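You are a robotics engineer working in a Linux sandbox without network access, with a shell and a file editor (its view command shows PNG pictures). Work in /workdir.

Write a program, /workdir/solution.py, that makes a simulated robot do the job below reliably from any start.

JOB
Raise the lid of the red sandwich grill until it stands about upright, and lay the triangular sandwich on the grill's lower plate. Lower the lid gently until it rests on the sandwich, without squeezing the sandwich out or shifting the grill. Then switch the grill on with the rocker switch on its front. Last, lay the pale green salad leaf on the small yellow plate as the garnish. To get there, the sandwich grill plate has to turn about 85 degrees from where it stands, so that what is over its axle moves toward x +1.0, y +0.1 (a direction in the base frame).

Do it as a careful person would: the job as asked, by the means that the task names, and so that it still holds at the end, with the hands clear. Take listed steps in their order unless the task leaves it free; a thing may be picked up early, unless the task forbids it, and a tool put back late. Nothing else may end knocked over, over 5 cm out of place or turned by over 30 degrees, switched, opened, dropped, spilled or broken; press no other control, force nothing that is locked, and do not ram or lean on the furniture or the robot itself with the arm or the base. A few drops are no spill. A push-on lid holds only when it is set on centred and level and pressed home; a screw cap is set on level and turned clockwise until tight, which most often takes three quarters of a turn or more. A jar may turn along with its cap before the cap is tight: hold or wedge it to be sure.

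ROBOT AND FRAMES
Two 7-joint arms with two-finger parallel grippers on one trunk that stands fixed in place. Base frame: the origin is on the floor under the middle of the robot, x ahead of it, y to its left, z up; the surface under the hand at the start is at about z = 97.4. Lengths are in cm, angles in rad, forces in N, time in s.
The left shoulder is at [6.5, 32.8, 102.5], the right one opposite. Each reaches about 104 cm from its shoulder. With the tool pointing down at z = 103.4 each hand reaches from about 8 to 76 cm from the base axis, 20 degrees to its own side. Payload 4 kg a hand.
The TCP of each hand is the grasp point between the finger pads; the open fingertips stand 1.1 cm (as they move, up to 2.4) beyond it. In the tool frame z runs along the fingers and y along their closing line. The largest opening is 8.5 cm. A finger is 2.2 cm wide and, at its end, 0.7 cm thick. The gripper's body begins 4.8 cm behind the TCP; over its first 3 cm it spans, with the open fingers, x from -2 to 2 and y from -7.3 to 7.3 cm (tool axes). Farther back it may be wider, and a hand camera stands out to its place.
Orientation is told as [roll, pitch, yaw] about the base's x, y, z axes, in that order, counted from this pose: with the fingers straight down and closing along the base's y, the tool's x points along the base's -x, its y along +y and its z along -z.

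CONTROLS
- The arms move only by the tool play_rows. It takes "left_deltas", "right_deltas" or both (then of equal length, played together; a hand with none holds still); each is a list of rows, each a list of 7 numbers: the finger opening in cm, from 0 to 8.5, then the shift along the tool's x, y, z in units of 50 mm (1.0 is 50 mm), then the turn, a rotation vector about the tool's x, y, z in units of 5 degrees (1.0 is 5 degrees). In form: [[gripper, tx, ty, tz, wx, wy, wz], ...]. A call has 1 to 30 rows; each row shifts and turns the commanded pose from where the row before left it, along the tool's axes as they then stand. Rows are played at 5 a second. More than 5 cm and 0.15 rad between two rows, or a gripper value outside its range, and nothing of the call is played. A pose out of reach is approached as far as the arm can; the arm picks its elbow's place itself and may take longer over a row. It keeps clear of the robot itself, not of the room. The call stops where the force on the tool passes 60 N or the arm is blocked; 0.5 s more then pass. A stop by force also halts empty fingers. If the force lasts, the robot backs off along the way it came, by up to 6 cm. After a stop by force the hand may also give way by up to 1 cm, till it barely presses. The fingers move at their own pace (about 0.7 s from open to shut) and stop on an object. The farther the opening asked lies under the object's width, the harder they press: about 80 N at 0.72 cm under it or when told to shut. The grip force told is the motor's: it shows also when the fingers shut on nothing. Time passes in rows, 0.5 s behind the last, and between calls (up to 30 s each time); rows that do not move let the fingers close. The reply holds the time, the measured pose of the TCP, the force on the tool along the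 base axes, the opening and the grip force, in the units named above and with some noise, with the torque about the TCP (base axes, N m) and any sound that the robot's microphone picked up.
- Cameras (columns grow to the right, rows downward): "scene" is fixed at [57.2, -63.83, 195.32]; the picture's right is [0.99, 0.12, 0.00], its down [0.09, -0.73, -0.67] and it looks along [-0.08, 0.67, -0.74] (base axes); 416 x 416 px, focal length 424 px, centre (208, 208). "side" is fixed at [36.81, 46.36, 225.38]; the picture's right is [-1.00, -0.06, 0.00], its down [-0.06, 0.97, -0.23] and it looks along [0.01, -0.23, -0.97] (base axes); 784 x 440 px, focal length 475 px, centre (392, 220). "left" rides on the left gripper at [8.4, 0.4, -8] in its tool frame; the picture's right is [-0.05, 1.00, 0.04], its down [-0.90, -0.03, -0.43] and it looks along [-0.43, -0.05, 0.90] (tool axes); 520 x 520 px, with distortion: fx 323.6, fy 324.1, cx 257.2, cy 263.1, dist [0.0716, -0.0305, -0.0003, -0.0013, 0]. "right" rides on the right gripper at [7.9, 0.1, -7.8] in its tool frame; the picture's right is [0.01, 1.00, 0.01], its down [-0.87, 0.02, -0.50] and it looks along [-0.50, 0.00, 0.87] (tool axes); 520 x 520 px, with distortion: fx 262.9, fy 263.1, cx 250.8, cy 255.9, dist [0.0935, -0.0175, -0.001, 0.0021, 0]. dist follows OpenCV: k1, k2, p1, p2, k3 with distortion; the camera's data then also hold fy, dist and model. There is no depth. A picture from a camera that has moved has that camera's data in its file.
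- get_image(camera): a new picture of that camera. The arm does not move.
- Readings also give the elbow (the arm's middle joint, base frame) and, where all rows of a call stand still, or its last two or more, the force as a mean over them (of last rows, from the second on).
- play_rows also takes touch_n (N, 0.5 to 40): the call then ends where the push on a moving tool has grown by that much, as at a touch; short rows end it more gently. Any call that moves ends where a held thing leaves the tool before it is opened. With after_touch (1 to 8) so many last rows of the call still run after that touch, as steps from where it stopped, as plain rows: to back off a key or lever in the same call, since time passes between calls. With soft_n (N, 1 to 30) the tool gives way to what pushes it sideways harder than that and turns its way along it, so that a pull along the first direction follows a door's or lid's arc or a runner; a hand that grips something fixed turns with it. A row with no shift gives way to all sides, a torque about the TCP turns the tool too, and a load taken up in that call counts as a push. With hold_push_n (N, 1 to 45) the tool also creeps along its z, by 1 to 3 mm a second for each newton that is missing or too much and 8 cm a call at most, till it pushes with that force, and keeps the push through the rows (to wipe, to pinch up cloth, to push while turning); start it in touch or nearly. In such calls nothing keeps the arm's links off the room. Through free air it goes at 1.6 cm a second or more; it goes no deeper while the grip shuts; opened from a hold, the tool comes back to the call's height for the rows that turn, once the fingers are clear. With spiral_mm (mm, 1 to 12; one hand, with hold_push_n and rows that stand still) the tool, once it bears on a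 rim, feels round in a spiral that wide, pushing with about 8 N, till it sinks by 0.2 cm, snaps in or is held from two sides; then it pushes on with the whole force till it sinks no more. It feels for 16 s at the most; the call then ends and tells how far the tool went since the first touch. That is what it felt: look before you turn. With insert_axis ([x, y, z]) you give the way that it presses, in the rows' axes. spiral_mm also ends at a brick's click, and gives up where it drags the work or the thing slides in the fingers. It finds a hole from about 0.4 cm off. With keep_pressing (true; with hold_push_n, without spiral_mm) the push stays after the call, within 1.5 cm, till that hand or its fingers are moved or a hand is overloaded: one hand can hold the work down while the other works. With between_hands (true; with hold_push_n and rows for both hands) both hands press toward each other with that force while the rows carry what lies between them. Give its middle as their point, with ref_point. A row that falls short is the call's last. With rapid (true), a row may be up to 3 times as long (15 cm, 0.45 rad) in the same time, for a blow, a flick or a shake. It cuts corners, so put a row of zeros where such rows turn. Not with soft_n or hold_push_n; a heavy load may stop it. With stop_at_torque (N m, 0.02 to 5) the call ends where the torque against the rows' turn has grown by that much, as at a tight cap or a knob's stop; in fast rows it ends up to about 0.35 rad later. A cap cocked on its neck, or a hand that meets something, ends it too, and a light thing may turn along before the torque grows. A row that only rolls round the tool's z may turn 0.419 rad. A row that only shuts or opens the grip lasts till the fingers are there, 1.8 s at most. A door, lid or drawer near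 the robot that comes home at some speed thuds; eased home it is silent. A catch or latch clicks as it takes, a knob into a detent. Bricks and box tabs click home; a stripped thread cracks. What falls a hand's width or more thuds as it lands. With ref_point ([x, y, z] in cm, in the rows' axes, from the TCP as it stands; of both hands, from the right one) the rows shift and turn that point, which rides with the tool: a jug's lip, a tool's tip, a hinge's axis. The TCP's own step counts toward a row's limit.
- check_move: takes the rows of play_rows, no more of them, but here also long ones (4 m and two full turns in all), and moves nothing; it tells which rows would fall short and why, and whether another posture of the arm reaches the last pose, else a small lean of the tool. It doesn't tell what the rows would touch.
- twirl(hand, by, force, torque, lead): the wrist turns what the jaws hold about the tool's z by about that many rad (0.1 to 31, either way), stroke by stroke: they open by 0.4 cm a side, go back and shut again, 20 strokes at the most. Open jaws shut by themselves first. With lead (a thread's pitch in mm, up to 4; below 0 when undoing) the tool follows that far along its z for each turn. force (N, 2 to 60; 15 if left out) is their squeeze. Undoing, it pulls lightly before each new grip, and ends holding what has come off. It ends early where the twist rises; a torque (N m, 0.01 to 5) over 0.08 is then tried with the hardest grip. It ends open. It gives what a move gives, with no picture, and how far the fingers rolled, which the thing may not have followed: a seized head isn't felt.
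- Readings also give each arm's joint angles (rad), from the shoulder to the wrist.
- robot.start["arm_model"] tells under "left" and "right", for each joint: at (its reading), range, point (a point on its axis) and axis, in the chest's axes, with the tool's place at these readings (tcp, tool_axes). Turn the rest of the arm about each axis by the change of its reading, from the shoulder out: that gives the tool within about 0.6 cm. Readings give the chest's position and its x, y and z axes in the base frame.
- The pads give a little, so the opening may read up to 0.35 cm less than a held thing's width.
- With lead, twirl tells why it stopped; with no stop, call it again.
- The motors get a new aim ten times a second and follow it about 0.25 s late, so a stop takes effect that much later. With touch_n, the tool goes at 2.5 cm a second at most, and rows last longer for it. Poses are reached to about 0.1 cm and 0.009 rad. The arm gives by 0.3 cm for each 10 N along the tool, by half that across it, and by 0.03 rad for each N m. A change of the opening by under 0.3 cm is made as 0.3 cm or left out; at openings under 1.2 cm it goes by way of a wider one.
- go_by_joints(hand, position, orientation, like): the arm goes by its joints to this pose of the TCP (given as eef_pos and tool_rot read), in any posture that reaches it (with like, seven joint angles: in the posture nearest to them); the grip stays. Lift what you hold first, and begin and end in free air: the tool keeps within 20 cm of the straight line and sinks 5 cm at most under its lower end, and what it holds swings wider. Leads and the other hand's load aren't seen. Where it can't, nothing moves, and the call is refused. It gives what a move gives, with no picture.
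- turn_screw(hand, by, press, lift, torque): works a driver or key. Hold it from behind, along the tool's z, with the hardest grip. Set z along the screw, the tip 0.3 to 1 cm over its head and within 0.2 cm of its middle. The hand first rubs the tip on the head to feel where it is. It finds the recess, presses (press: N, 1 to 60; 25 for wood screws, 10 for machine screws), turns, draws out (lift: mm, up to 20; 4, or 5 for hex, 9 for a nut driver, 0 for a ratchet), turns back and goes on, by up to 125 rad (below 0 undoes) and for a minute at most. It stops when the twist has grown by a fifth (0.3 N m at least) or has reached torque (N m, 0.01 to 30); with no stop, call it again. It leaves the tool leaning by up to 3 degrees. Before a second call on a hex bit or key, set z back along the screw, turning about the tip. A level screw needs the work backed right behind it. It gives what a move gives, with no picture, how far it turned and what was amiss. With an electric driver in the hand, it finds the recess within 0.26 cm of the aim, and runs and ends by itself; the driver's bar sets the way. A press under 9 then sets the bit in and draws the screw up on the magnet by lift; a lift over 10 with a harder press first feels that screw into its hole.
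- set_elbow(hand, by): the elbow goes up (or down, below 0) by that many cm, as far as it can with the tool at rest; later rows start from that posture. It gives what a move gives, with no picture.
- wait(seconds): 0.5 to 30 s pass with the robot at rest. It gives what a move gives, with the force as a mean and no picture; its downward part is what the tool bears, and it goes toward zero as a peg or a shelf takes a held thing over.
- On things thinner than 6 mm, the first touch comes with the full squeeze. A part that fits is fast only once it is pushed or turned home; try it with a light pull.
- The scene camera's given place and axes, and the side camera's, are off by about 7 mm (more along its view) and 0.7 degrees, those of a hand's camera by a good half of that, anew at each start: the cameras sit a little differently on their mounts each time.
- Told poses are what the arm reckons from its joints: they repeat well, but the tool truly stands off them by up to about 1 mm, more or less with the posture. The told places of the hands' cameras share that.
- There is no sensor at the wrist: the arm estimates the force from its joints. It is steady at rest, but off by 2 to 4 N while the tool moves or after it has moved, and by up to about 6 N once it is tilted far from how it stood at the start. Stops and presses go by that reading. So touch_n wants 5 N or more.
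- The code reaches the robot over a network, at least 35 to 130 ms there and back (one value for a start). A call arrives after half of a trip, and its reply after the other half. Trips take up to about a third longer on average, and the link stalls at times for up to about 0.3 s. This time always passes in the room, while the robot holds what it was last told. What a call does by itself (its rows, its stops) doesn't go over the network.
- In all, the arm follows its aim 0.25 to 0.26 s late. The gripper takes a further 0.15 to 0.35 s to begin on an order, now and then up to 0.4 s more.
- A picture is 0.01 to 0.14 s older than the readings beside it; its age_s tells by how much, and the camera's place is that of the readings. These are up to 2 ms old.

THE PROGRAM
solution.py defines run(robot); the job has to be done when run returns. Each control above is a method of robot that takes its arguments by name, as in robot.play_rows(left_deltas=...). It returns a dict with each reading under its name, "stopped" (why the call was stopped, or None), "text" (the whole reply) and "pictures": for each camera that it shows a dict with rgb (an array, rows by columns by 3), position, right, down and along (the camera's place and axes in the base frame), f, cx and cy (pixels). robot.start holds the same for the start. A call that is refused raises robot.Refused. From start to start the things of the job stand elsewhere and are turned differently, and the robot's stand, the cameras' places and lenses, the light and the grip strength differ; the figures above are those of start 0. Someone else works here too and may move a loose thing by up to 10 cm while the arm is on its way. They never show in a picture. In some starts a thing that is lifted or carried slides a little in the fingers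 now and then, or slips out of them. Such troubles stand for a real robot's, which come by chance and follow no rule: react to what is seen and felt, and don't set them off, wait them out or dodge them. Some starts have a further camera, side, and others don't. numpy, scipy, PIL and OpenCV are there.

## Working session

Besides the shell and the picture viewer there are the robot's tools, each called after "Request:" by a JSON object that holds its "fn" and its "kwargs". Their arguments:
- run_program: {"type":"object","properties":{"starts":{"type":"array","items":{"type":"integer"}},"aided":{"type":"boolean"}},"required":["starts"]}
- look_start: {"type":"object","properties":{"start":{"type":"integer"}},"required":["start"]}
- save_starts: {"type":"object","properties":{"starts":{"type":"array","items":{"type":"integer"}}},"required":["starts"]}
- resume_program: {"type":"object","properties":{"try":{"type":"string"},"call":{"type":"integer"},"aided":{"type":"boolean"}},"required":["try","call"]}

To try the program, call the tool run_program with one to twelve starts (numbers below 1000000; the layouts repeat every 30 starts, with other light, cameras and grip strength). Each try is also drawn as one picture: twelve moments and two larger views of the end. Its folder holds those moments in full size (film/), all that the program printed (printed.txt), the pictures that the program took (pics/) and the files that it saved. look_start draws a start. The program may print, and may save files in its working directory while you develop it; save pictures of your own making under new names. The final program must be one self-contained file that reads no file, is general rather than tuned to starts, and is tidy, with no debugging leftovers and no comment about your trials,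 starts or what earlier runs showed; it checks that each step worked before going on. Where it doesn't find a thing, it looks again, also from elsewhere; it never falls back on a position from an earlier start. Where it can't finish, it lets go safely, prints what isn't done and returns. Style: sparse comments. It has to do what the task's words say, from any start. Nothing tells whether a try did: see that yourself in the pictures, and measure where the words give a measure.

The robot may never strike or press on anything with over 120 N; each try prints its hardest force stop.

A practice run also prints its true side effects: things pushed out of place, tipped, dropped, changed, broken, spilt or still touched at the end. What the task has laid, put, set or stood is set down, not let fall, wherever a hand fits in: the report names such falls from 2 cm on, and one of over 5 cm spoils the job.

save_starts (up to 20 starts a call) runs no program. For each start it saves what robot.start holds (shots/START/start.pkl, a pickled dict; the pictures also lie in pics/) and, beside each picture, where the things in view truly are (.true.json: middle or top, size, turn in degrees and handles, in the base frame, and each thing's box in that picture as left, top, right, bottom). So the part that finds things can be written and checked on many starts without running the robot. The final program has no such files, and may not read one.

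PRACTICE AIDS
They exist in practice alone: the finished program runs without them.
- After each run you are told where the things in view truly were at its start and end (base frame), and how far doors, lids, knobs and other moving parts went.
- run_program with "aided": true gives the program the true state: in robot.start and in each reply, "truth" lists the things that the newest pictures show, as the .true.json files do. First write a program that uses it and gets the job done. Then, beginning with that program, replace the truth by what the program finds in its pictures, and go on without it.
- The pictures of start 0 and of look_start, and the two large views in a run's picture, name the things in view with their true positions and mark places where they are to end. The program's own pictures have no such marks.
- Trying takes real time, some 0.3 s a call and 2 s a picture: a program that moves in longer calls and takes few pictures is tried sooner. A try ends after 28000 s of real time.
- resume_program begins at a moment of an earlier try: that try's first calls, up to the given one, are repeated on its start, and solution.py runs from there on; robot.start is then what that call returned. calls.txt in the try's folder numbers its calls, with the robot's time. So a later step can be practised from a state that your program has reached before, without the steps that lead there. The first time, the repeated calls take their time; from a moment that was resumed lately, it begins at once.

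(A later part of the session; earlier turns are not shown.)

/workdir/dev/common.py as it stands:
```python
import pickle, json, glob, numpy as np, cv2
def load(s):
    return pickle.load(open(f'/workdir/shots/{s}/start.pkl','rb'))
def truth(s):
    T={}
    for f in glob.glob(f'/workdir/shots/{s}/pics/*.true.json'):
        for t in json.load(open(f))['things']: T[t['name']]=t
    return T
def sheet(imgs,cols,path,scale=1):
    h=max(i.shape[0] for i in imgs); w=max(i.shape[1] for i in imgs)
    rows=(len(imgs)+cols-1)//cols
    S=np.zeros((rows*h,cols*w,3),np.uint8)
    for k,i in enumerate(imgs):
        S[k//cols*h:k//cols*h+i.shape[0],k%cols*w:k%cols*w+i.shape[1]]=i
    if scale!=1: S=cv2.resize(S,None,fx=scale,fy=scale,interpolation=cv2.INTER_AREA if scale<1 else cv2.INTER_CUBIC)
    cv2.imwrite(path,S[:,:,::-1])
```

View /workdir/pics/scenes0.png

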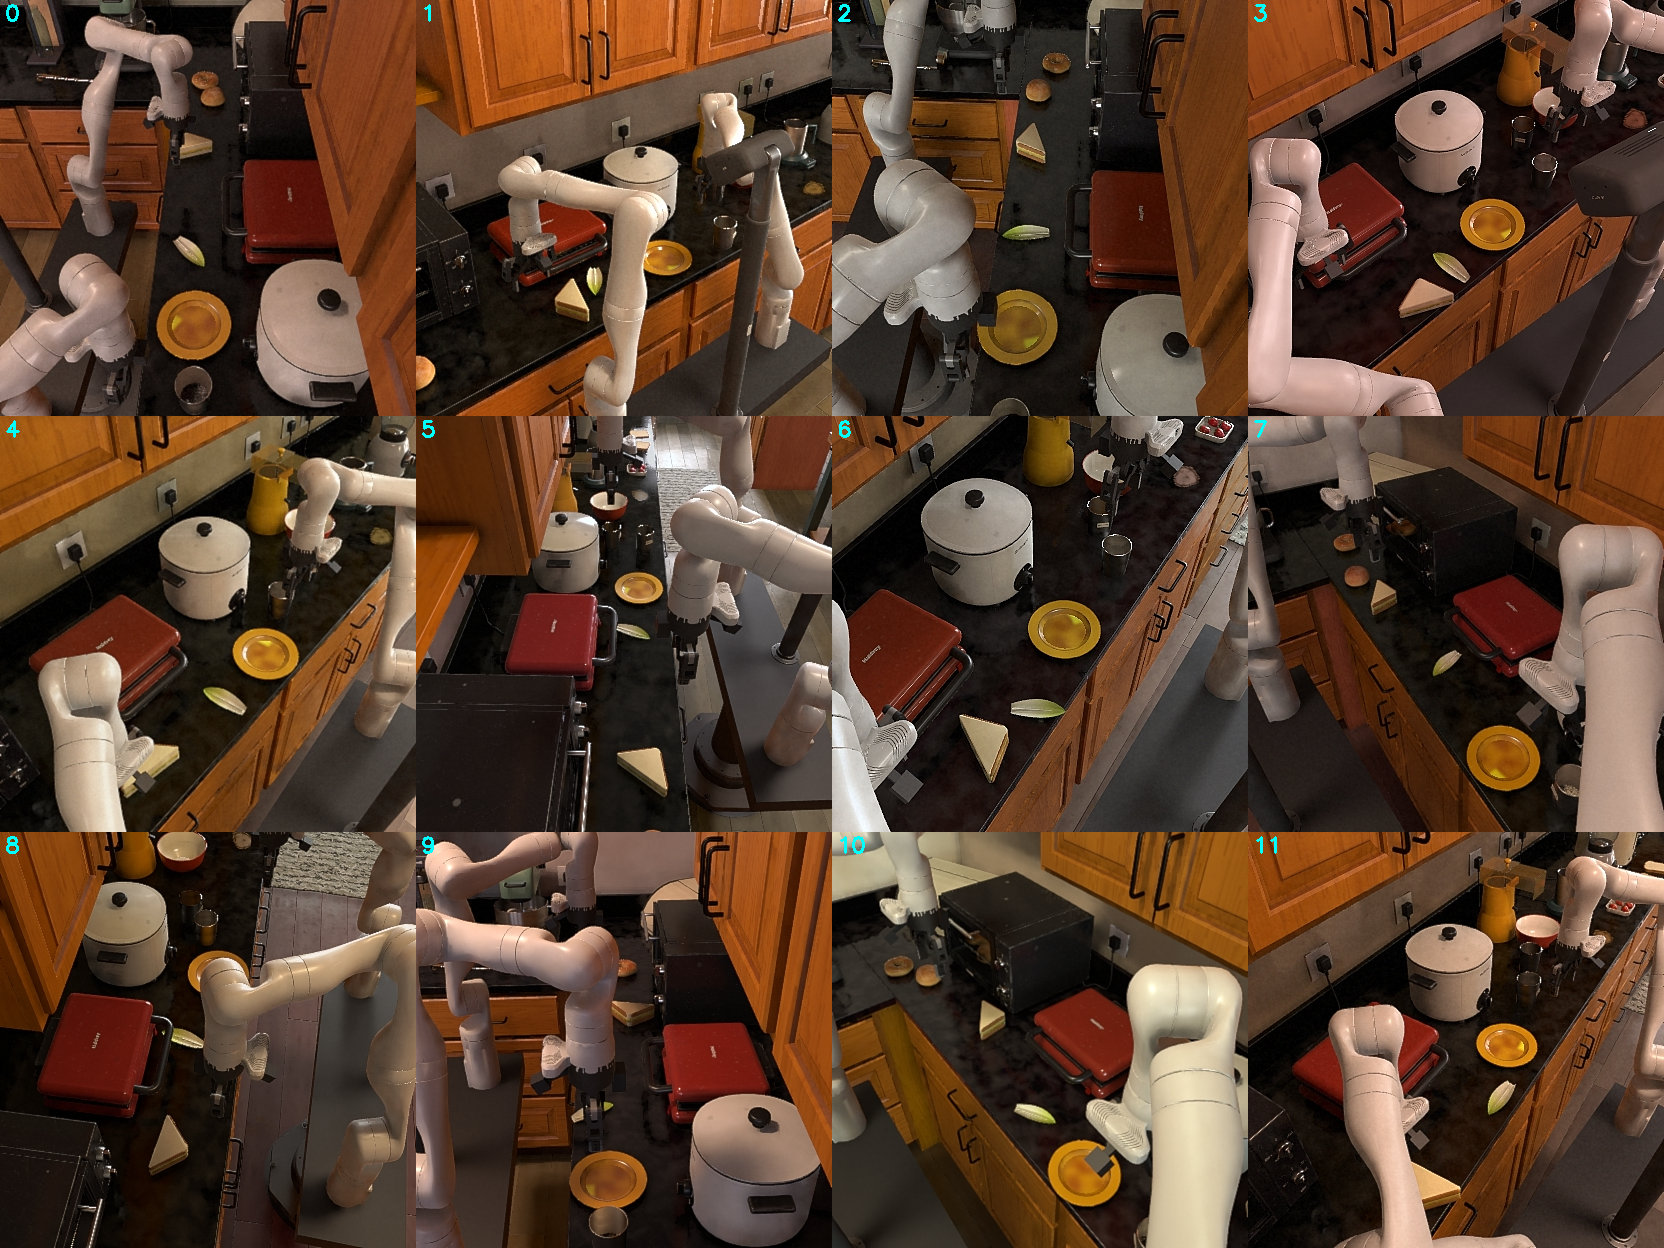

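View /workdir/pics/scenes12.png

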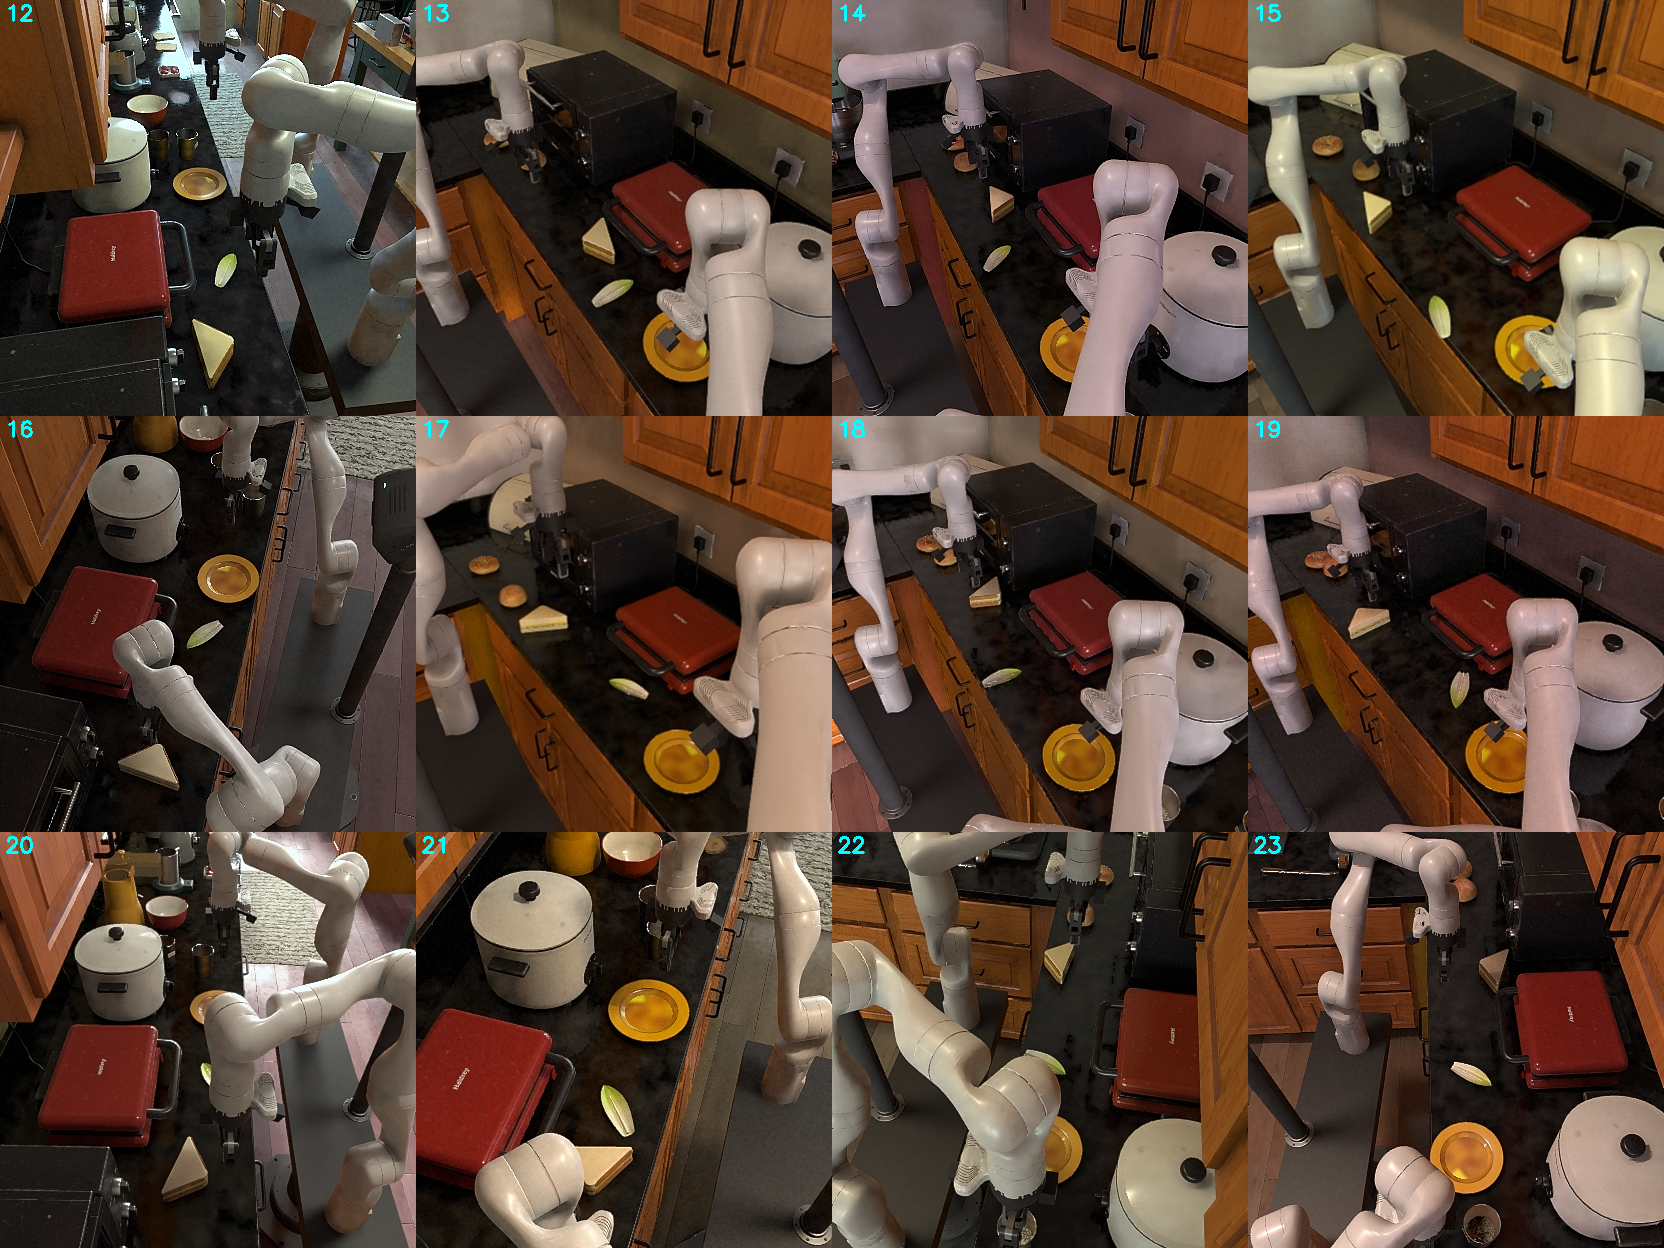

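```bash
cd /workdir/dev; python3 -c "
from common import *
np.set_printoptions(precision=2,suppress=True,linewidth=200)
for s in range(0,40):
    d=load(s); T=truth(s)
    o=''
    for h in ['left','right']:
        p=d['pictures'][h]
        o+=' | %s %s f%.0f %s %s'%(p['position']-d[h+'_eef_pos'],p['along'],p['f'],p['rgb'].shape[:2],p.get('dist',[0,0])[:1])
    print(s,o,p.get('model'),d['pictures']['scene']['position'].round())
print(d['left_joint angles'],d['right_joint angles'],d['chest position'])
"
```

```text
0  | [-8.56  0.55  7.97] [ 0.43 -0.05 -0.9 ] f324 (520, 520) [0.07] | [-7.99  0.05  7.88] [ 0.5  -0.   -0.87] f263 (520, 520) [0.09] radial [ 57. -64. 195.]
1  | [-8.12  0.14  7.83] [ 0.4  -0.06 -0.92] f329 (520, 520) [0.05] | [-7.78 -0.72  8.36] [ 0.5  -0.01 -0.87] f321 (520, 520) [0.04] radial [-67.  88. 210.]
2  | [-7.82 -0.25  8.07] [ 0.36  0.   -0.93] f286 (520, 520) [0.06] | [-7.92  0.43  8.22] [ 0.44 -0.05 -0.9 ] f259 (520, 520) [0.06] radial [ 50. -64. 180.]
3  | [-8.   -0.31  7.89] [ 0.43 -0.04 -0.9 ] f283 (520, 520) [0.06] | [-8.38 -0.41  8.46] [ 0.41  0.02 -0.91] f300 (520, 520) [0.05] radial [-26.  50. 208.]
4  | [-8.61 -0.21  8.37] [ 0.4   0.04 -0.92] f259 (520, 520) [0.09] | [-7.74  0.33  8.27] [ 0.39 -0.   -0.92] f340 (520, 520) [0.04] radial [  3.  50. 191.]
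5  | [-7.66 -0.26  7.86] [ 0.41  0.05 -0.91] f289 (520, 520) [0.1] | [-8.11 -0.09  8.06] [ 0.47  0.02 -0.88] f292 (520, 520) [0.06] radial [ 51.  83. 173.]
6  | [-8.22 -0.15  8.1 ] [ 0.36  0.04 -0.93] f269 (520, 520) [0.07] | [-8.56 -0.57  8.4 ] [ 0.5   0.02 -0.87] f281 (520, 520) [0.08] radial [  5.  44. 182.]
7  | [-7.9   0.46  8.22] [ 0.36  0.05 -0.93] f324 (520, 520) [0.03] | [-8.68  0.03  8.42] [ 0.51  0.04 -0.86] f318 (520, 520) [0.08] radial [  1. -56. 168.]
8  | [-7.62  0.19  7.82] [ 0.36 -0.01 -0.93] f265 (520, 520) [0.07] | [-8.02  0.39  8.29] [ 0.41  0.02 -0.91] f260 (520, 520) [0.06] radial [ 29.  88. 212.]
9  | [-7.99  0.08  7.79] [ 0.36 -0.05 -0.93] f270 (520, 520) [0.08] | [-7.83  0.05  7.94] [ 0.42 -0.03 -0.91] f315 (520, 520) [0.06] radial [  37. -106.  178.]
10  | [-8.28 -0.24  8.33] [ 0.42 -0.03 -0.91] f247 (520, 520) [0.08] | [-8.29 -0.04  8.46] [ 0.5  -0.   -0.87] f270 (520, 520) [0.04] radial [  7. -53. 171.]
11  | [-8.09  0.12  8.48] [ 0.38  0.04 -0.92] f313 (520, 520) [0.08] | [-8.29  0.28  8.1 ] [ 0.5   0.07 -0.86] f265 (520, 520) [0.03] radial [ -0.  59. 186.]
12  | [-8.7  -0.26  8.39] [ 0.36 -0.04 -0.93] f308 (520, 520) [0.04] | [-8.24 -0.59  8.25] [ 0.44  0.06 -0.9 ] f304 (520, 520) [0.06] radial [ 53.  84. 168.]
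13  | [-7.94 -0.1   8.47] [ 0.42 -0.02 -0.91] f279 (520, 520) [0.06] | [-8.44 -0.56  8.35] [ 0.49  0.05 -0.87] f247 (520, 520) [0.07] radial [  3. -57. 180.]
14  | [-7.75  0.35  8.04] [ 0.43  0.03 -0.9 ] f283 (520, 520) [0.1] | [-8.51 -0.65  8.14] [ 0.43  0.06 -0.9 ] f266 (520, 520) [0.04] radial [  8. -66. 173.]
15  | [-8.54  0.63  8.5 ] [ 0.36 -0.04 -0.93] f262 (520, 520) [0.04] | [-7.94  0.13  8.07] [ 0.42 -0.07 -0.9 ] f306 (520, 520) [0.09] radial [  3. -56. 185.]
16  | [-8.45 -0.04  7.85] [ 0.49 -0.06 -0.87] f288 (520, 520) [0.04] | [-8.26  0.43  8.16] [ 0.37 -0.03 -0.93] f246 (520, 520) [0.08] radial [ 11.  80. 228.]
17  | [-8.44 -0.21  8.22] [ 0.47  0.02 -0.88] f312 (520, 520) [0.06] | [-8.02 -0.38  8.08] [ 0.43 -0.01 -0.9 ] f296 (520, 520) [0.07] radial [  2. -60. 167.]
18  | [-7.95  0.57  8.4 ] [ 0.51  0.01 -0.86] f252 (520, 520) [0.07] | [-7.79  0.13  8.44] [ 0.37 -0.01 -0.93] f323 (520, 520) [0.08] radial [  1. -60. 182.]
19  | [-8.21 -0.15  8.43] [ 0.41 -0.03 -0.91] f269 (520, 520) [0.05] | [-7.93  0.41  8.51] [ 0.36 -0.04 -0.93] f328 (520, 520) [0.03] radial [ -1. -63. 182.]
20  | [-8.24  0.26  7.99] [ 0.42 -0.04 -0.91] f300 (520, 520) [0.07] | [-8.07  0.26  7.97] [ 0.46 -0.04 -0.89] f274 (520, 520) [0.03] radial [ 41.  76. 185.]
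21  | [-7.68  0.    7.91] [ 0.39 -0.05 -0.92] f275 (520, 520) [0.09] | [-8.54  0.16  8.25] [ 0.37 -0.   -0.93] f295 (520, 520) [0.09] radial [ 22.  53. 197.]
22  | [-7.79  0.31  7.95] [ 0.46  0.02 -0.89] f265 (520, 520) [0.09] | [-7.98 -0.1   8.13] [ 0.43 -0.02 -0.9 ] f304 (520, 520) [0.09] radial [ 44. -59. 189.]
23  | [-7.63  0.1   7.71] [ 0.48 -0.04 -0.88] f302 (520, 520) [0.04] | [-8.3  -0.14  8.09] [ 0.44 -0.05 -0.9 ] f296 (520, 520) [0.03] radial [ 43. -50. 202.]
24  | [-7.86  0.45  8.32] [ 0.47 -0.01 -0.88] f248 (520, 520) [0.09] | [-8.28 -0.65  8.26] [ 0.43  0.05 -0.9 ] f302 (520, 520) [0.06] radial [ -8. -56. 180.]
25  | [-8.61  0.55  8.51] [ 0.36  0.06 -0.93] f302 (520, 520) [0.04] | [-8.55 -0.36  8.38] [ 0.4  -0.04 -0.92] f278 (520, 520) [0.09] radial [ 59. -55. 204.]
26  | [-8.53  0.58  8.25] [ 0.38 -0.01 -0.92] f314 (520, 520) [0.03] | [-7.61  0.2   8.15] [ 0.42 -0.02 -0.91] f285 (520, 520) [0.06] radial [  1. -57. 187.]
27  | [-7.99  0.44  8.07] [ 0.47  0.02 -0.88] f312 (520, 520) [0.09] | [-8.22  0.1   8.12] [ 0.4  -0.02 -0.92] f304 (520, 520) [0.03] radial [ -4. -52. 174.]
28  | [-8.06  0.    8.06] [ 0.36 -0.04 -0.93] f306 (520, 520) [0.1] | [-8.39 -0.56  8.36] [ 0.4   0.06 -0.92] f306 (520, 520) [0.06] radial [  6. -47. 182.]
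29  | [-7.98 -0.17  8.43] [ 0.36 -0.04 -0.93] f323 (520, 520) [0.03] | [-8.06  0.3   7.95] [ 0.43 -0.02 -0.9 ] f273 (520, 520) [0.05] radial [ 35.  73. 191.]
30  | [-8.29  0.21  7.92] [ 0.37  0.04 -0.93] f322 (520, 520) [0.07] | [-8.24  0.24  8.03] [ 0.51 -0.02 -0.86] f312 (520, 520) [0.08] radial [ 51. -67. 192.]
31  | [-8.7  -0.41  8.31] [ 0.42  0.01 -0.91] f284 (520, 520) [0.04] | [-7.6   0.14  8.18] [ 0.44 -0.07 -0.9 ] f284 (520, 520) [0.1] radial [ 24. -48. 201.]
32  | [-8.48  0.02  7.86] [ 0.39  0.06 -0.92] f271 (520, 520) [0.06] | [-7.78  0.25  8.1 ] [ 0.48 -0.05 -0.87] f269 (520, 520) [0.09] radial [ 63.  77. 174.]
33  | [-7.85 -0.08  8.46] [ 0.39  0.02 -0.92] f293 (520, 520) [0.05] | [-7.43 -0.68  7.81] [ 0.42  0.03 -0.91] f280 (520, 520) [0.04] radial [ 10. -60. 174.]
34  | [-8.17  0.37  7.93] [ 0.39  0.02 -0.92] f283 (520, 520) [0.08] | [-7.75 -0.56  8.4 ] [ 0.36  0.05 -0.93] f312 (520, 520) [0.06] radial [ 50.  62. 195.]
35  | [-8.37  0.51  8.07] [ 0.5   0.05 -0.86] f254 (520, 520) [0.05] | [-7.85  0.06  8.17] [ 0.48 -0.04 -0.88] f268 (520, 520) [0.03] radial [ 50.  65. 191.]
36  | [-8.37  0.55  8.11] [ 0.51  0.01 -0.86] f328 (520, 520) [0.09] | [-8.18  0.46  8.32] [ 0.5   0.   -0.86] f321 (520, 520) [0.07] radial [ -1. -56. 167.]
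37  | [-7.9   0.12  7.95] [ 0.45  0.04 -0.89] f329 (520, 520) [0.06] | [-8.67  0.13  8.36] [ 0.38  0.03 -0.93] f275 (520, 520) [0.03] radial [ 44.  81. 178.]
38  | [-7.65 -0.2   7.96] [ 0.41  0.03 -0.91] f281 (520, 520) [0.07] | [-7.64 -0.51  7.93] [ 0.4  -0.05 -0.92] f316 (520, 520) [0.1] radial [ 44. -63. 178.]
39  | [-8.54  0.52  8.  ] [ 0.46  0.04 -0.89] f259 (520, 520) [0.04] | [-8.3   0.45  8.31] [ 0.43  0.04 -0.9 ] f317 (520, 520) [0.07] radial [ 41. -51. 191.]
[-1.885, -0.321, -1.386, 1.567, -0.319, 1.63, -2.655] [1.391, 0.365, 1.937, 1.621, -0.34, 1.651, -2.601] [0.01, -0.01, 102.49]
```

```bash
cd /workdir/dev; python3 -c "
from common import *
np.set_printoptions(precision=2,suppress=True,linewidth=200)
for s in range(0,40):
    d=load(s)
    print(s,np.array(d['left_joint angles']),np.array(d['left_elbow']).round(),np.array(d['right_joint angles']),np.array(d['right_elbow']).round())
ims=[]
for s in range(1,10):
    im=load(s)['pictures']['side']['rgb'].copy(); cv2.putText(im,str(s),(5,20),0,0.7,(0,255,255),2); ims.append(im)
sheet(ims,3,f'/workdir/pics/sides.png',0.7)
"
```

```text
0 [ 1.9  -0.58  1.16  1.62  0.54  1.75  2.44] [ 14.  54. 138.] [ 2.04 -0.73  1.04  1.62  0.65  1.87  2.24] [ 19. -57. 134.]
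1 [-1.86 -0.26 -1.46  1.57 -0.26  1.6  -2.74] [  8.  22. 143.] [-1.92 -0.39 -1.33  1.57 -0.38  1.66 -2.57] [ 11. -17. 141.]
2 [ 1.97 -0.66  1.11  1.62  0.6   1.81  2.33] [ 17.  56. 136.] [ 2.01 -0.7   1.07  1.62  0.63  1.84  2.29] [ 18. -57. 135.]
3 [ 1.88 -0.55  1.18  1.62  0.51  1.73  2.47] [ 13.  53. 139.] [ 2.01 -0.7   1.07  1.62  0.63  1.84  2.29] [ 18. -57. 135.]
4 [ 1.9  -0.58  1.16  1.62  0.54  1.75  2.44] [ 14.  54. 138.] [ 2.04 -0.73  1.05  1.62  0.65  1.87  2.24] [ 19. -57. 134.]
5 [-1.17  0.54 -1.86  1.57  0.52  1.72  2.49] [ 13.  53. 139.] [ 0.68  0.44  1.16  1.26 -0.4   1.69 -2.75] [ 21. -22. 140.]
6 [ 1.8  -0.46  1.24  1.62  0.44  1.67  2.59] [ 11.  50. 140.] [ 1.97 -0.65  1.11  1.62  0.59  1.8   2.34] [ 16. -56. 136.]
7 [ 1.94 -0.62  1.13  1.62  0.57  1.78  2.39] [ 15.  55. 137.] [ 2.01 -0.7   1.07  1.62  0.63  1.84  2.28] [ 18. -57. 135.]
8 [-1.89 -0.32 -1.39  1.57 -0.32  1.63 -2.65] [  9.  19. 142.] [ 1.39  0.36  1.94  1.62 -0.34  1.65 -2.6 ] [ 10. -18. 142.]
9 [-1.91 -0.38 -1.34  1.57 -0.37  1.66 -2.59] [ 10.  17. 141.] [ 1.39  0.36  1.94  1.62 -0.34  1.65 -2.6 ] [ 10. -18. 142.]
10 [ 1.97 -0.66  1.11  1.62  0.6   1.81  2.33] [ 17.  56. 136.] [ 2.01 -0.7   1.07  1.62  0.63  1.84  2.28] [ 18. -57. 135.]
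11 [ 1.9  -0.58  1.16  1.62  0.54  1.75  2.44] [ 14.  54. 138.] [ 2.04 -0.73  1.05  1.62  0.65  1.87  2.24] [ 19. -57. 134.]
12 [ 1.81 -0.47  1.23  1.62  0.45  1.68  2.57] [ 11.  51. 140.] [ 1.39  0.36  1.94  1.62 -0.34  1.65 -2.6 ] [ 10. -18. 142.]
13 [ 1.9  -0.58  1.16  1.62  0.54  1.75  2.44] [ 14.  54. 138.] [ 2.04 -0.73  1.05  1.62  0.65  1.87  2.24] [ 19. -57. 134.]
14 [ 1.9  -0.58  1.16  1.62  0.54  1.75  2.44] [ 14.  54. 138.] [ 2.04 -0.73  1.05  1.62  0.65  1.87  2.24] [ 19. -57. 134.]
15 [ 1.9  -0.58  1.16  1.62  0.54  1.75  2.43] [ 14.  54. 138.] [ 2.04 -0.73  1.05  1.62  0.65  1.87  2.24] [ 19. -57. 134.]
16 [ 1.9  -0.58  1.16  1.62  0.54  1.75  2.44] [ 14.  54. 138.] [ 2.04 -0.73  1.05  1.62  0.65  1.88  2.24] [ 19. -57. 134.]
17 [-1.88 -0.3  -1.41  1.57 -0.3   1.62 -2.68] [  9.  20. 142.] [ 2.04 -0.73  1.05  1.62  0.65  1.87  2.24] [ 19. -57. 134.]
18 [ 1.9  -0.58  1.16  1.62  0.54  1.75  2.43] [ 14.  54. 138.] [ 2.04 -0.73  1.05  1.62  0.65  1.87  2.24] [ 19. -57. 134.]
19 [ 1.9  -0.58  1.16  1.62  0.54  1.75  2.44] [ 14.  54. 138.] [ 2.04 -0.73  1.05  1.62  0.65  1.87  2.24] [ 19. -57. 134.]
20 [-1.86 -0.26 -1.46  1.57 -0.26  1.6  -2.74] [  8.  22. 143.] [-1.92 -0.38 -1.33  1.57 -0.38  1.66 -2.58] [ 11. -17. 141.]
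21 [ 1.9  -0.58  1.16  1.62  0.54  1.75  2.44] [ 14.  54. 138.] [ 2.04 -0.73  1.04  1.62  0.65  1.87  2.24] [ 19. -57. 134.]
22 [-1.91 -0.38 -1.33  1.57 -0.37  1.66 -2.58] [ 11.  17. 141.] [-1.92 -0.38 -1.33  1.57 -0.38  1.66 -2.58] [ 10. -17. 141.]
23 [ 1.9  -0.58  1.16  1.62  0.54  1.75  2.44] [ 14.  54. 138.] [ 2.04 -0.73  1.05  1.62  0.65  1.87  2.24] [ 19. -57. 134.]
24 [ 1.91 -0.58  1.16  1.62  0.54  1.75  2.44] [ 14.  54. 138.] [ 2.04 -0.73  1.05  1.62  0.65  1.87  2.24] [ 19. -57. 134.]
25 [ 1.9  -0.58  1.16  1.62  0.54  1.75  2.44] [ 14.  54. 138.] [ 2.04 -0.73  1.05  1.62  0.65  1.87  2.24] [ 19. -57. 134.]
26 [ 1.9  -0.58  1.16  1.62  0.54  1.75  2.44] [ 14.  54. 138.] [ 2.04 -0.73  1.05  1.62  0.65  1.87  2.24] [ 19. -57. 134.]
27 [ 1.85 -0.52  1.2   1.62  0.48  1.71  2.52] [ 12.  52. 139.] [ 2.01 -0.7   1.08  1.62  0.63  1.84  2.28] [ 18. -57. 135.]
28 [ 1.88 -0.56  1.18  1.62  0.51  1.73  2.47] [ 14.  53. 139.] [ 2.01 -0.7   1.07  1.62  0.63  1.84  2.28] [ 18. -57. 135.]
29 [ 1.9  -0.58  1.16  1.62  0.54  1.75  2.43] [ 14.  54. 138.] [ 2.04 -0.73  1.04  1.62  0.65  1.87  2.24] [ 19. -57. 134.]
30 [ 1.9  -0.58  1.16  1.62  0.54  1.75  2.44] [ 14.  54. 138.] [ 2.04 -0.73  1.05  1.62  0.65  1.87  2.24] [ 19. -57. 134.]
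31 [-1.86 -0.26 -1.46  1.57 -0.26  1.6  -2.74] [  8.  22. 143.] [-1.92 -0.39 -1.33  1.57 -0.38  1.66 -2.58] [ 11. -17. 141.]
32 [-1.89 -0.33 -1.38  1.57 -0.33  1.64 -2.64] [ 10.  19. 142.] [ 1.96 -0.65  1.11  1.62  0.59  1.8   2.34] [ 16. -56. 136.]
33 [ 1.88 -0.55  1.18  1.62  0.51  1.73  2.47] [ 13.  53. 139.] [ 2.01 -0.7   1.08  1.62  0.63  1.84  2.28] [ 18. -57. 135.]
34 [ 1.9  -0.58  1.16  1.62  0.54  1.75  2.44] [ 14.  54. 138.] [ 2.04 -0.73  1.05  1.62  0.65  1.87  2.24] [ 19. -57. 134.]
35 [ 1.94 -0.62  1.14  1.62  0.57  1.77  2.39] [ 15.  55. 137.] [ 2.01 -0.7   1.07  1.62  0.63  1.84  2.28] [ 18. -57. 135.]
36 [ 1.88 -0.55  1.18  1.62  0.51  1.73  2.47] [ 14.  53. 139.] [ 2.01 -0.7   1.07  1.62  0.63  1.84  2.28] [ 18. -57. 135.]
37 [ 1.94 -0.62  1.14  1.62  0.57  1.78  2.39] [ 15.  55. 137.] [ 2.01 -0.7   1.07  1.62  0.63  1.84  2.28] [ 18. -57. 135.]
38 [-1.89 -0.32 -1.39  1.57 -0.32  1.63 -2.65] [  9.  19. 142.] [ 1.39  0.36  1.94  1.62 -0.34  1.65 -2.6 ] [ 10. -18. 142.]
39 [-1.89 -0.32 -1.39  1.57 -0.32  1.63 -2.65] [  9.  20. 142.] [ 1.39  0.36  1.94  1.62 -0.34  1.65 -2.6 ] [ 10. -18. 142.]
```

View /workdir/pics/sides.png

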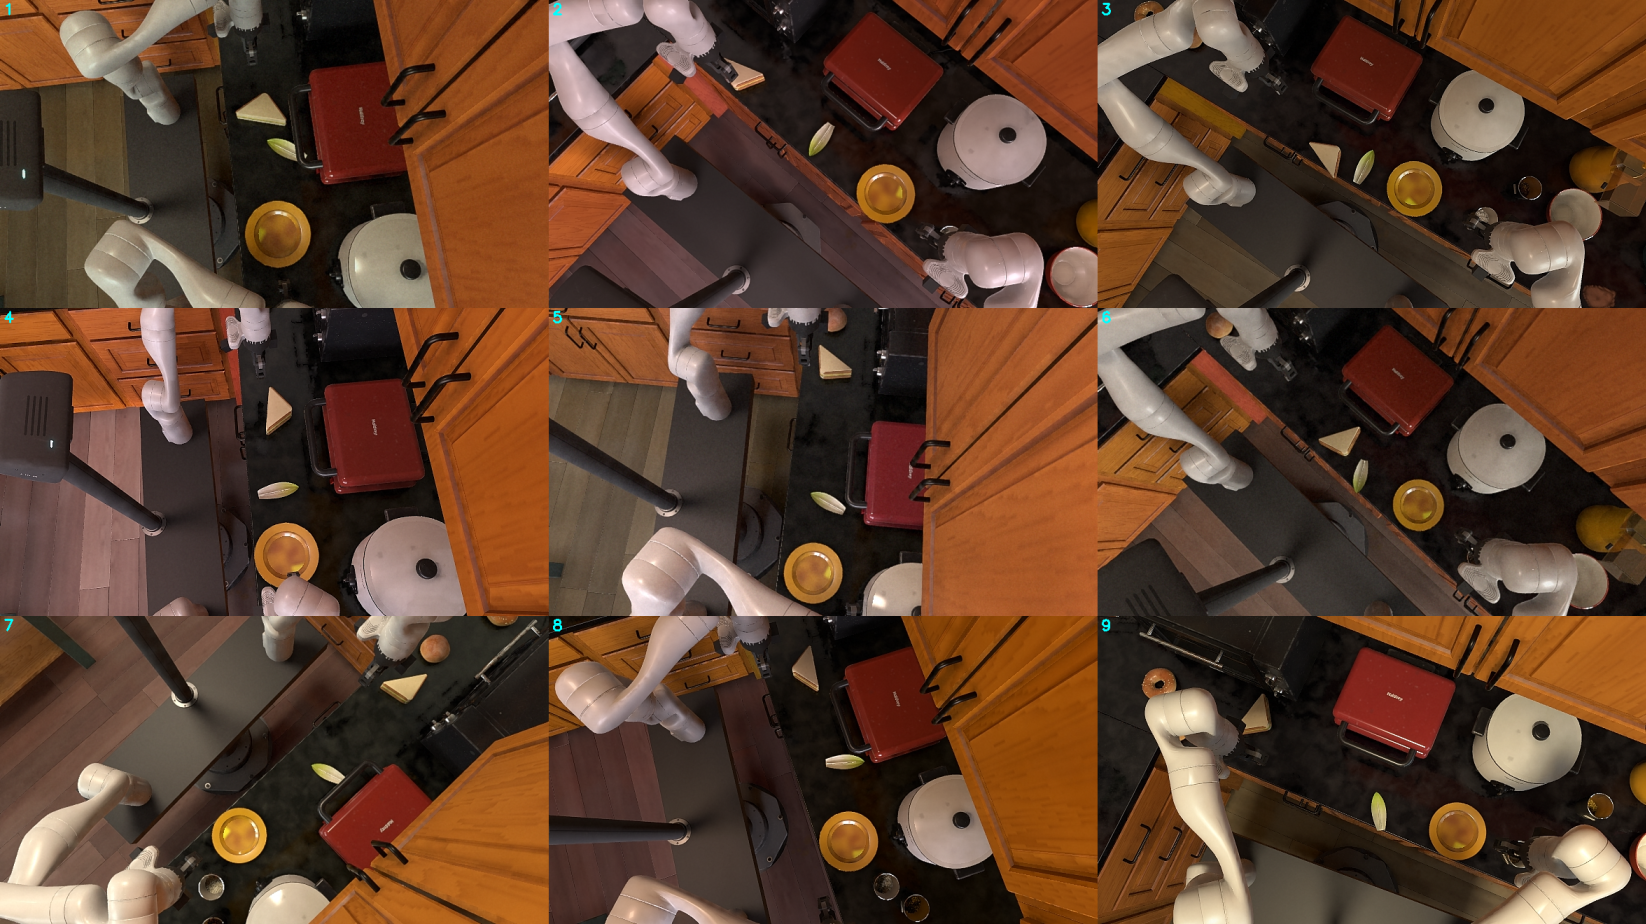

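```bash
cd /workdir; cat > dev/lib0.py <<'E'
import numpy as np, cv2, pickle
from scipy.spatial.transform import Rotation as Rot
np.set_printoptions(precision=2,suppress=True,linewidth=200)
DOWN=np.diag([-1.,1.,-1.])
def rz(a): return Rot.from_euler('z',a,degrees=True).as_matrix()
def ry(a): return Rot.from_euler('y',a,degrees=True).as_matrix()
def rx(a): return Rot.from_euler('x',a,degrees=True).as_matrix()
def aim(head,tilt,spin):
    # fingers lean by tilt from straight down toward heading; spin 0 = camera under/behind, 180 = camera on top
    return rz(head)@ry(-tilt)@rz(spin)@DOWN
class Arm:
    def __init__(s,robot,hand):
        s.robot=robot; s.hand=hand; s.take(robot.start); s.grip=min(8.5,s.width)
    def take(s,r):
        h=s.hand; s.r=r
        s.p=np.array(r[h+'_eef_pos']); s.R=Rot.from_euler('xyz',r[h+'_tool_rot']).as_matrix()@DOWN
        s.width=r[h+'_width']; s.f=np.array(r[h+'_force']); s.q=np.array(r[h+'_joint angles'])
        return r
    def show(s,tag=''):
        r=s.r;h=s.hand
        extra=[l for l in r['text'].split('\n') if not l.startswith(('left_','right_','chest','time'))]
        print(tag,'t%.1f'%r['time'],s.p,'w',s.width,r[h+'_gripper_force'],'F',s.f,'q',s.q,'el',np.round(r[h+'_elbow']),r['stopped'] or '',extra or '')
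    def rows(s,path,step=4.,turn=0.14):
        p,R=s.p,s.R; rows=[]
        for w in path:
            p1,R1=np.array(w[0],float),w[1]
            if len(w)>2: s.grip=w[2]
            v=Rot.from_matrix(R.T@R1).as_rotvec()
            n=max(1,int(np.ceil(max(np.linalg.norm(p1-p)/step,np.linalg.norm(v)/turn))))
            for k in range(n):
                Rk=R@Rot.from_rotvec(v*k/n).as_matrix()
                rows.append([float(s.grip),*(Rk.T@(p1-p)/n/5).tolist(),*(np.degrees(v)/n/5).tolist()])
            p,R=p1,R1
        return rows
    def go(s,*path,step=4.,turn=0.14,**kw):
        rows=s.rows(path,step,turn)
        for i in range(0,len(rows),30):
            r=s.take(s.robot.play_rows(**{s.hand+'_deltas':rows[i:i+30]},**kw))
            if r['stopped']: break
        return r
    def setgrip(s,w):
        s.grip=w
        return s.take(s.robot.play_rows(**{s.hand+'_deltas':[[w,0,0,0,0,0,0]]}))
    def joints(s,p,R,like=None):
        kw={} if like is None else {'like':list(map(float,like))}
        return s.take(s.robot.go_by_joints(hand=s.hand,position=list(map(float,p)),orientation=Rot.from_matrix(R@DOWN).as_euler('xyz').tolist(),**kw))
    def pic(s,cam=None):
        r=s.robot.get_image(camera=cam or s.hand)
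        return r['pictures'][cam or s.hand]
E
cat dev/lib0.py > solution.py; cat >> solution.py <<'E'
def run(robot):
    print([a for a in dir(robot) if not a.startswith('_')])
    L=Arm(robot,'left'); Rr=Arm(robot,'right')
    r=L.go(([37,33,130],aim(0,0,0))); print(r['text']); print(r.keys(), list(r['pictures']))
    sg=np.sign(L.q[6])
    L.go(([37,33,130],aim(0,0,30))); L.show('spin30')
    L.go(([37,30,130],aim(0,0,0))); L.show('spin0'); L.pic()
    L.go(([37,15,130],aim(0,0,0))); L.show('mid'); L.pic()
    L.go(([37,15,130],aim(0,30,0))); L.show('tilt30'); L.pic()
    L.go(([37,15,125],aim(0,60,0))); L.show('tilt60'); L.pic()
    L.go(([37,30,125],aim(0,60,0))); L.show('tilt60'); L.pic()
    L.go(([45,15,115],aim(0,30,0))); L.show('near'); L.pic()
    L.go(([47,8,110],aim(0,35,0))); L.show('switch'); L.pic()
    L.go(([47,8,110],aim(0,0,0))); L.show('leaf'); L.pic()
    L.go(([40,30,120],aim(0,0,0)),([40,50,112],aim(0,0,0))); L.show('sand'); L.pic()
    L.go(([40,30,120],aim(0,0,0)),([40,20,120],aim(5,50,90))); L.show('side'); L.pic()
    L.go(([47,19,111],aim(5,50,90))); L.show('side'); L.pic()
    Rr.go(([37,-30,125],aim(0,0,0))); Rr.show(); 
    Rr.go(([40,-20,120],aim(70,40,0))); Rr.show(); Rr.pic(); Rr.pic('scene')
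    try:
        print(robot.check_move(left_deltas=[[8,0,0,-2,0,0,0],[8,0,0,0,0,0,36],[8,0,0,0,0,0,30]]))
    except Exception as e: print(e)
E
```

```text
(no output)
```

Request:
{"fn": "run_program", "kwargs": {"starts": [0], "aided": true}}

```text
start 0: the program ran to its end; ended at 31 s after 29 calls; force stops 0; side effects: none; picture: runs/003_start0/film.png
truly, at the start (base frame, cm): sandwich grill plate middle [69.9, 21.1, 107.4], turned to -0.0 degrees (shut 0.0, open 100.0); sandwich middle [37.3, 52.9, 99.8], turned 25.0 degrees; sandwich grill switch middle [58.9, 8.3, 100.4], turned to -7.0 degrees (shut -7.0, open 7.0); endive leaf middle [43.3, 7.8, 98.2], turned -133.0 degrees; used plate middle [47.8, -14.9, 98.5], turned -123.0 degrees; rice cup middle [50.2, -32.4, 102.0], turned -136.0 degrees; toaster oven temperature dial middle [56.3, 54.0, 118.0], turned to 0.0 degrees (shut 0.0, open 270.0); toaster oven timer dial middle [56.3, 54.0, 107.4], turned to 0.0 degrees (shut 0.0, open 270.0); rice cooker heat dial middle [61.8, -20.4, 103.0], turned to 210.0 degrees (shut 210.0, open 0.0); can cupboard drawer middle [52.8, 37.2, 82.0], slid to 0.0 (shut 0.0, open 43.6); popping corn cup middle [68.8, -43.3, 102.0], turned -52.0 degrees; sandwich grill middle [72.4, 21.3, 101.0], turned -85.0 degrees; rice cooker lid middle [75.7, -19.2, 120.4], turned -85.0 degrees; rice cooker middle [75.7, -19.2, 107.6], turned -85.0 degrees
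truly, at the end (base frame, cm): sandwich grill plate middle [69.9, 21.1, 107.4], turned to -0.0 degrees (shut 0.0, open 100.0); sandwich middle [37.3, 52.9, 99.8], turned 25.0 degrees; sandwich grill switch middle [58.9, 8.3, 100.4], turned to -7.0 degrees (shut -7.0, open 7.0); endive leaf middle [43.3, 7.8, 98.2], turned -133.0 degrees; used plate middle [47.8, -14.9, 98.5], turned -123.0 degrees; rice cup middle [50.2, -32.4, 102.0], turned -136.0 degrees; sandwich grill middle [72.4, 21.3, 101.0], turned -85.0 degrees; rice cooker heat dial middle [61.8, -20.4, 103.0], turned to 210.0 degrees (shut 210.0, open 0.0); can cupboard drawer middle [52.8, 37.2, 82.0], slid to 0.0 (shut 0.0, open 43.6); rice cooker lid middle [75.7, -19.2, 120.4], turned -85.0 degrees; toaster oven timer dial middle [56.3, 54.0, 107.4], turned to 0.0 degrees (shut 0.0, open 270.0); toaster oven temperature dial middle [56.3, 54.0, 118.0], turned to 0.0 degrees (shut 0.0, open 270.0); rice cooker middle [75.7, -19.2, 107.6], turned -85.0 degrees; popping corn cup middle [68.8, -43.3, 102.0], turned -52.0 degrees
truly, parts that move: sandwich grill plate turns from 0 (shut) to 100 (open) degrees: -0 at the start, -0 to -0 on the way, -0 at the end; sandwich grill switch turns from -7 (shut) to 7 (open) degrees: -7 at the start, -7 to -7 on the way, -7 at the end; toaster oven temperature dial turns from 0 (shut) to 270 (open) degrees: 0 at the start, 0 to 0 on the way, 0 at the end; toaster oven timer dial turns from 0 (shut) to 270 (open) degrees: 0 at the start, 0 to 0 on the way, 0 at the end; rice cooker heat dial turns from 210 (shut) to 0 (open) degrees: 210 at the start, 210 to 210 on the way, 210 at the end; can cupboard drawer slides from 0 (shut) to 436 (open) mm: 0 at the start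, 0 to 0 on the way, 0 at the end; toaster oven door turns from 0 (shut) to 88 (open) degrees: -0 at the start, -0 to -0 on the way, -0 at the end
aches the last pose)', 'truth': [{'name': 'sandwich grill plate', 'centre': [69.9, 21.1, 107.4], 'handles': [[52.9, 19.5, 106.5]], 'moves': 'turns', 'axis': [-0.09, 1.0, 0.0], 'pivot': [84.9, 22.4, 105.0], 'now': -0.0, 'shut_open': [0.0, 100.0]}, {'name': 'sandwich', 'centre': [37.3, 52.9, 99.8], 'size': [14.9, 7.7, 4.8], 'yaw': 25.0, 'tilt': 0, 'foot_top_z': [97.4, 102.2]}, {'name': 'sandwich grill switch', 'centre': [58.9, 8.3, 100.4], 'handles': [[58.6, 8.3, 99.7]], 'moves': 'turns', 'axis': [0.09, -1.0, 0.0], 'pivot': [59.0, 8.3, 100.4], 'now': -7.0, 'shut_open': [-7.0, 7.0]}, {'name': 'endive leaf', 'centre': [43.3, 7.8, 98.2], 'size': [4.7, 12.5, 1.7], 'yaw': -133.0, 'tilt': 0, 'foot_top_z': [97.1, 99.2]}, {'name': 'used plate', 'centre': [47.8, -14.9, 98.5], 'size': [18.4, 18.4, 2.1], 'yaw': -123.0, 'tilt': 0, 'foot_top_z': [97.4, 99.5]}, {'name': 'rice cup', 'centre': [50.2, -32.4, 102.0], 'size': [7.7, 7.5, 9.1], 'yaw': -136.0, 'tilt': 0, 'foot_top_z': [97.4, 106.5]}, {'name': 'sandwich grill', 'centre': [72.4, 21.3, 101.0], 'size': [32.0, 28.1, 7.2], 'yaw': -85.0, 'tilt': 0, 'foot_top_z': [97.4, 104.6]}, {'name': 'rice cooker heat dial', 'centre': [61.8, -20.4, 103.0], 'handles': [[62.0, -20.4, 103.0]], 'moves': 'turns', 'axis': [-1.0, -0.09, 0.0], 'pivot': [62.9, -20.3, 103.0], 'now': 210.0, 'shut_open': [210.0, 0.0]}, {'name': 'can cupboard drawer', 'centre': [52.8, 37.2, 82.0], 'handles': [[28.3, 35.0, 84.3]], 'moves': 'slides', 'axis': [-1.0, -0.09, 0.0], 'now': 0.0, 'shut_open': [0.0, 43.6]}, {'name': 'rice cooker lid', 'centre': [75.7, -19.2, 120.4], 'size': [25.6, 25.2, 6.7], 'yaw': -85.0, 'tilt': 0, 'foot_top_z':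 [117.0, 123.8], 'handles': [[75.7, -19.2, 122.9]]}, {'name': 'toaster oven timer dial', 'centre': [56.3, 54.0, 107.4], 'handles': [[56.4, 54.0, 107.4]], 'moves': 'turns', 'axis': [1.0, 0.09, 0.0], 'pivot': [57.4, 54.1, 107.4], 'now': 0.0, 'shut_open': [0.0, 270.0]}, {'name': 'toaster oven temperature dial', 'centre': [56.3, 54.0, 118.0], 'handles': [[56.4, 54.0, 118.0]], 'moves': 'turns', 'axis': [1.0, 0.09, 0.0], 'pivot': [57.4, 54.1, 118.0], 'now': 0.0, 'shut_open': [0.0, 270.0]}, {'name': 'rice cooker', 'centre': [75.7, -19.2, 107.6], 'size': [32.0, 25.2, 20.3], 'yaw': -85.0, 'tilt': 0, 'foot_top_z': [97.4, 117.7], 'handles': [[77.0, -34.1, 113.7], [74.4, -4.3, 113.7]]}, {'name': 'popping corn cup', 'centre': [68.8, -43.3, 102.0], 'size': [7.7, 7.5, 9.1], 'yaw': -52.0, 'tilt': 0, 'foot_top_z': [97.4, 106.5]}], 'pictures': {}}
```

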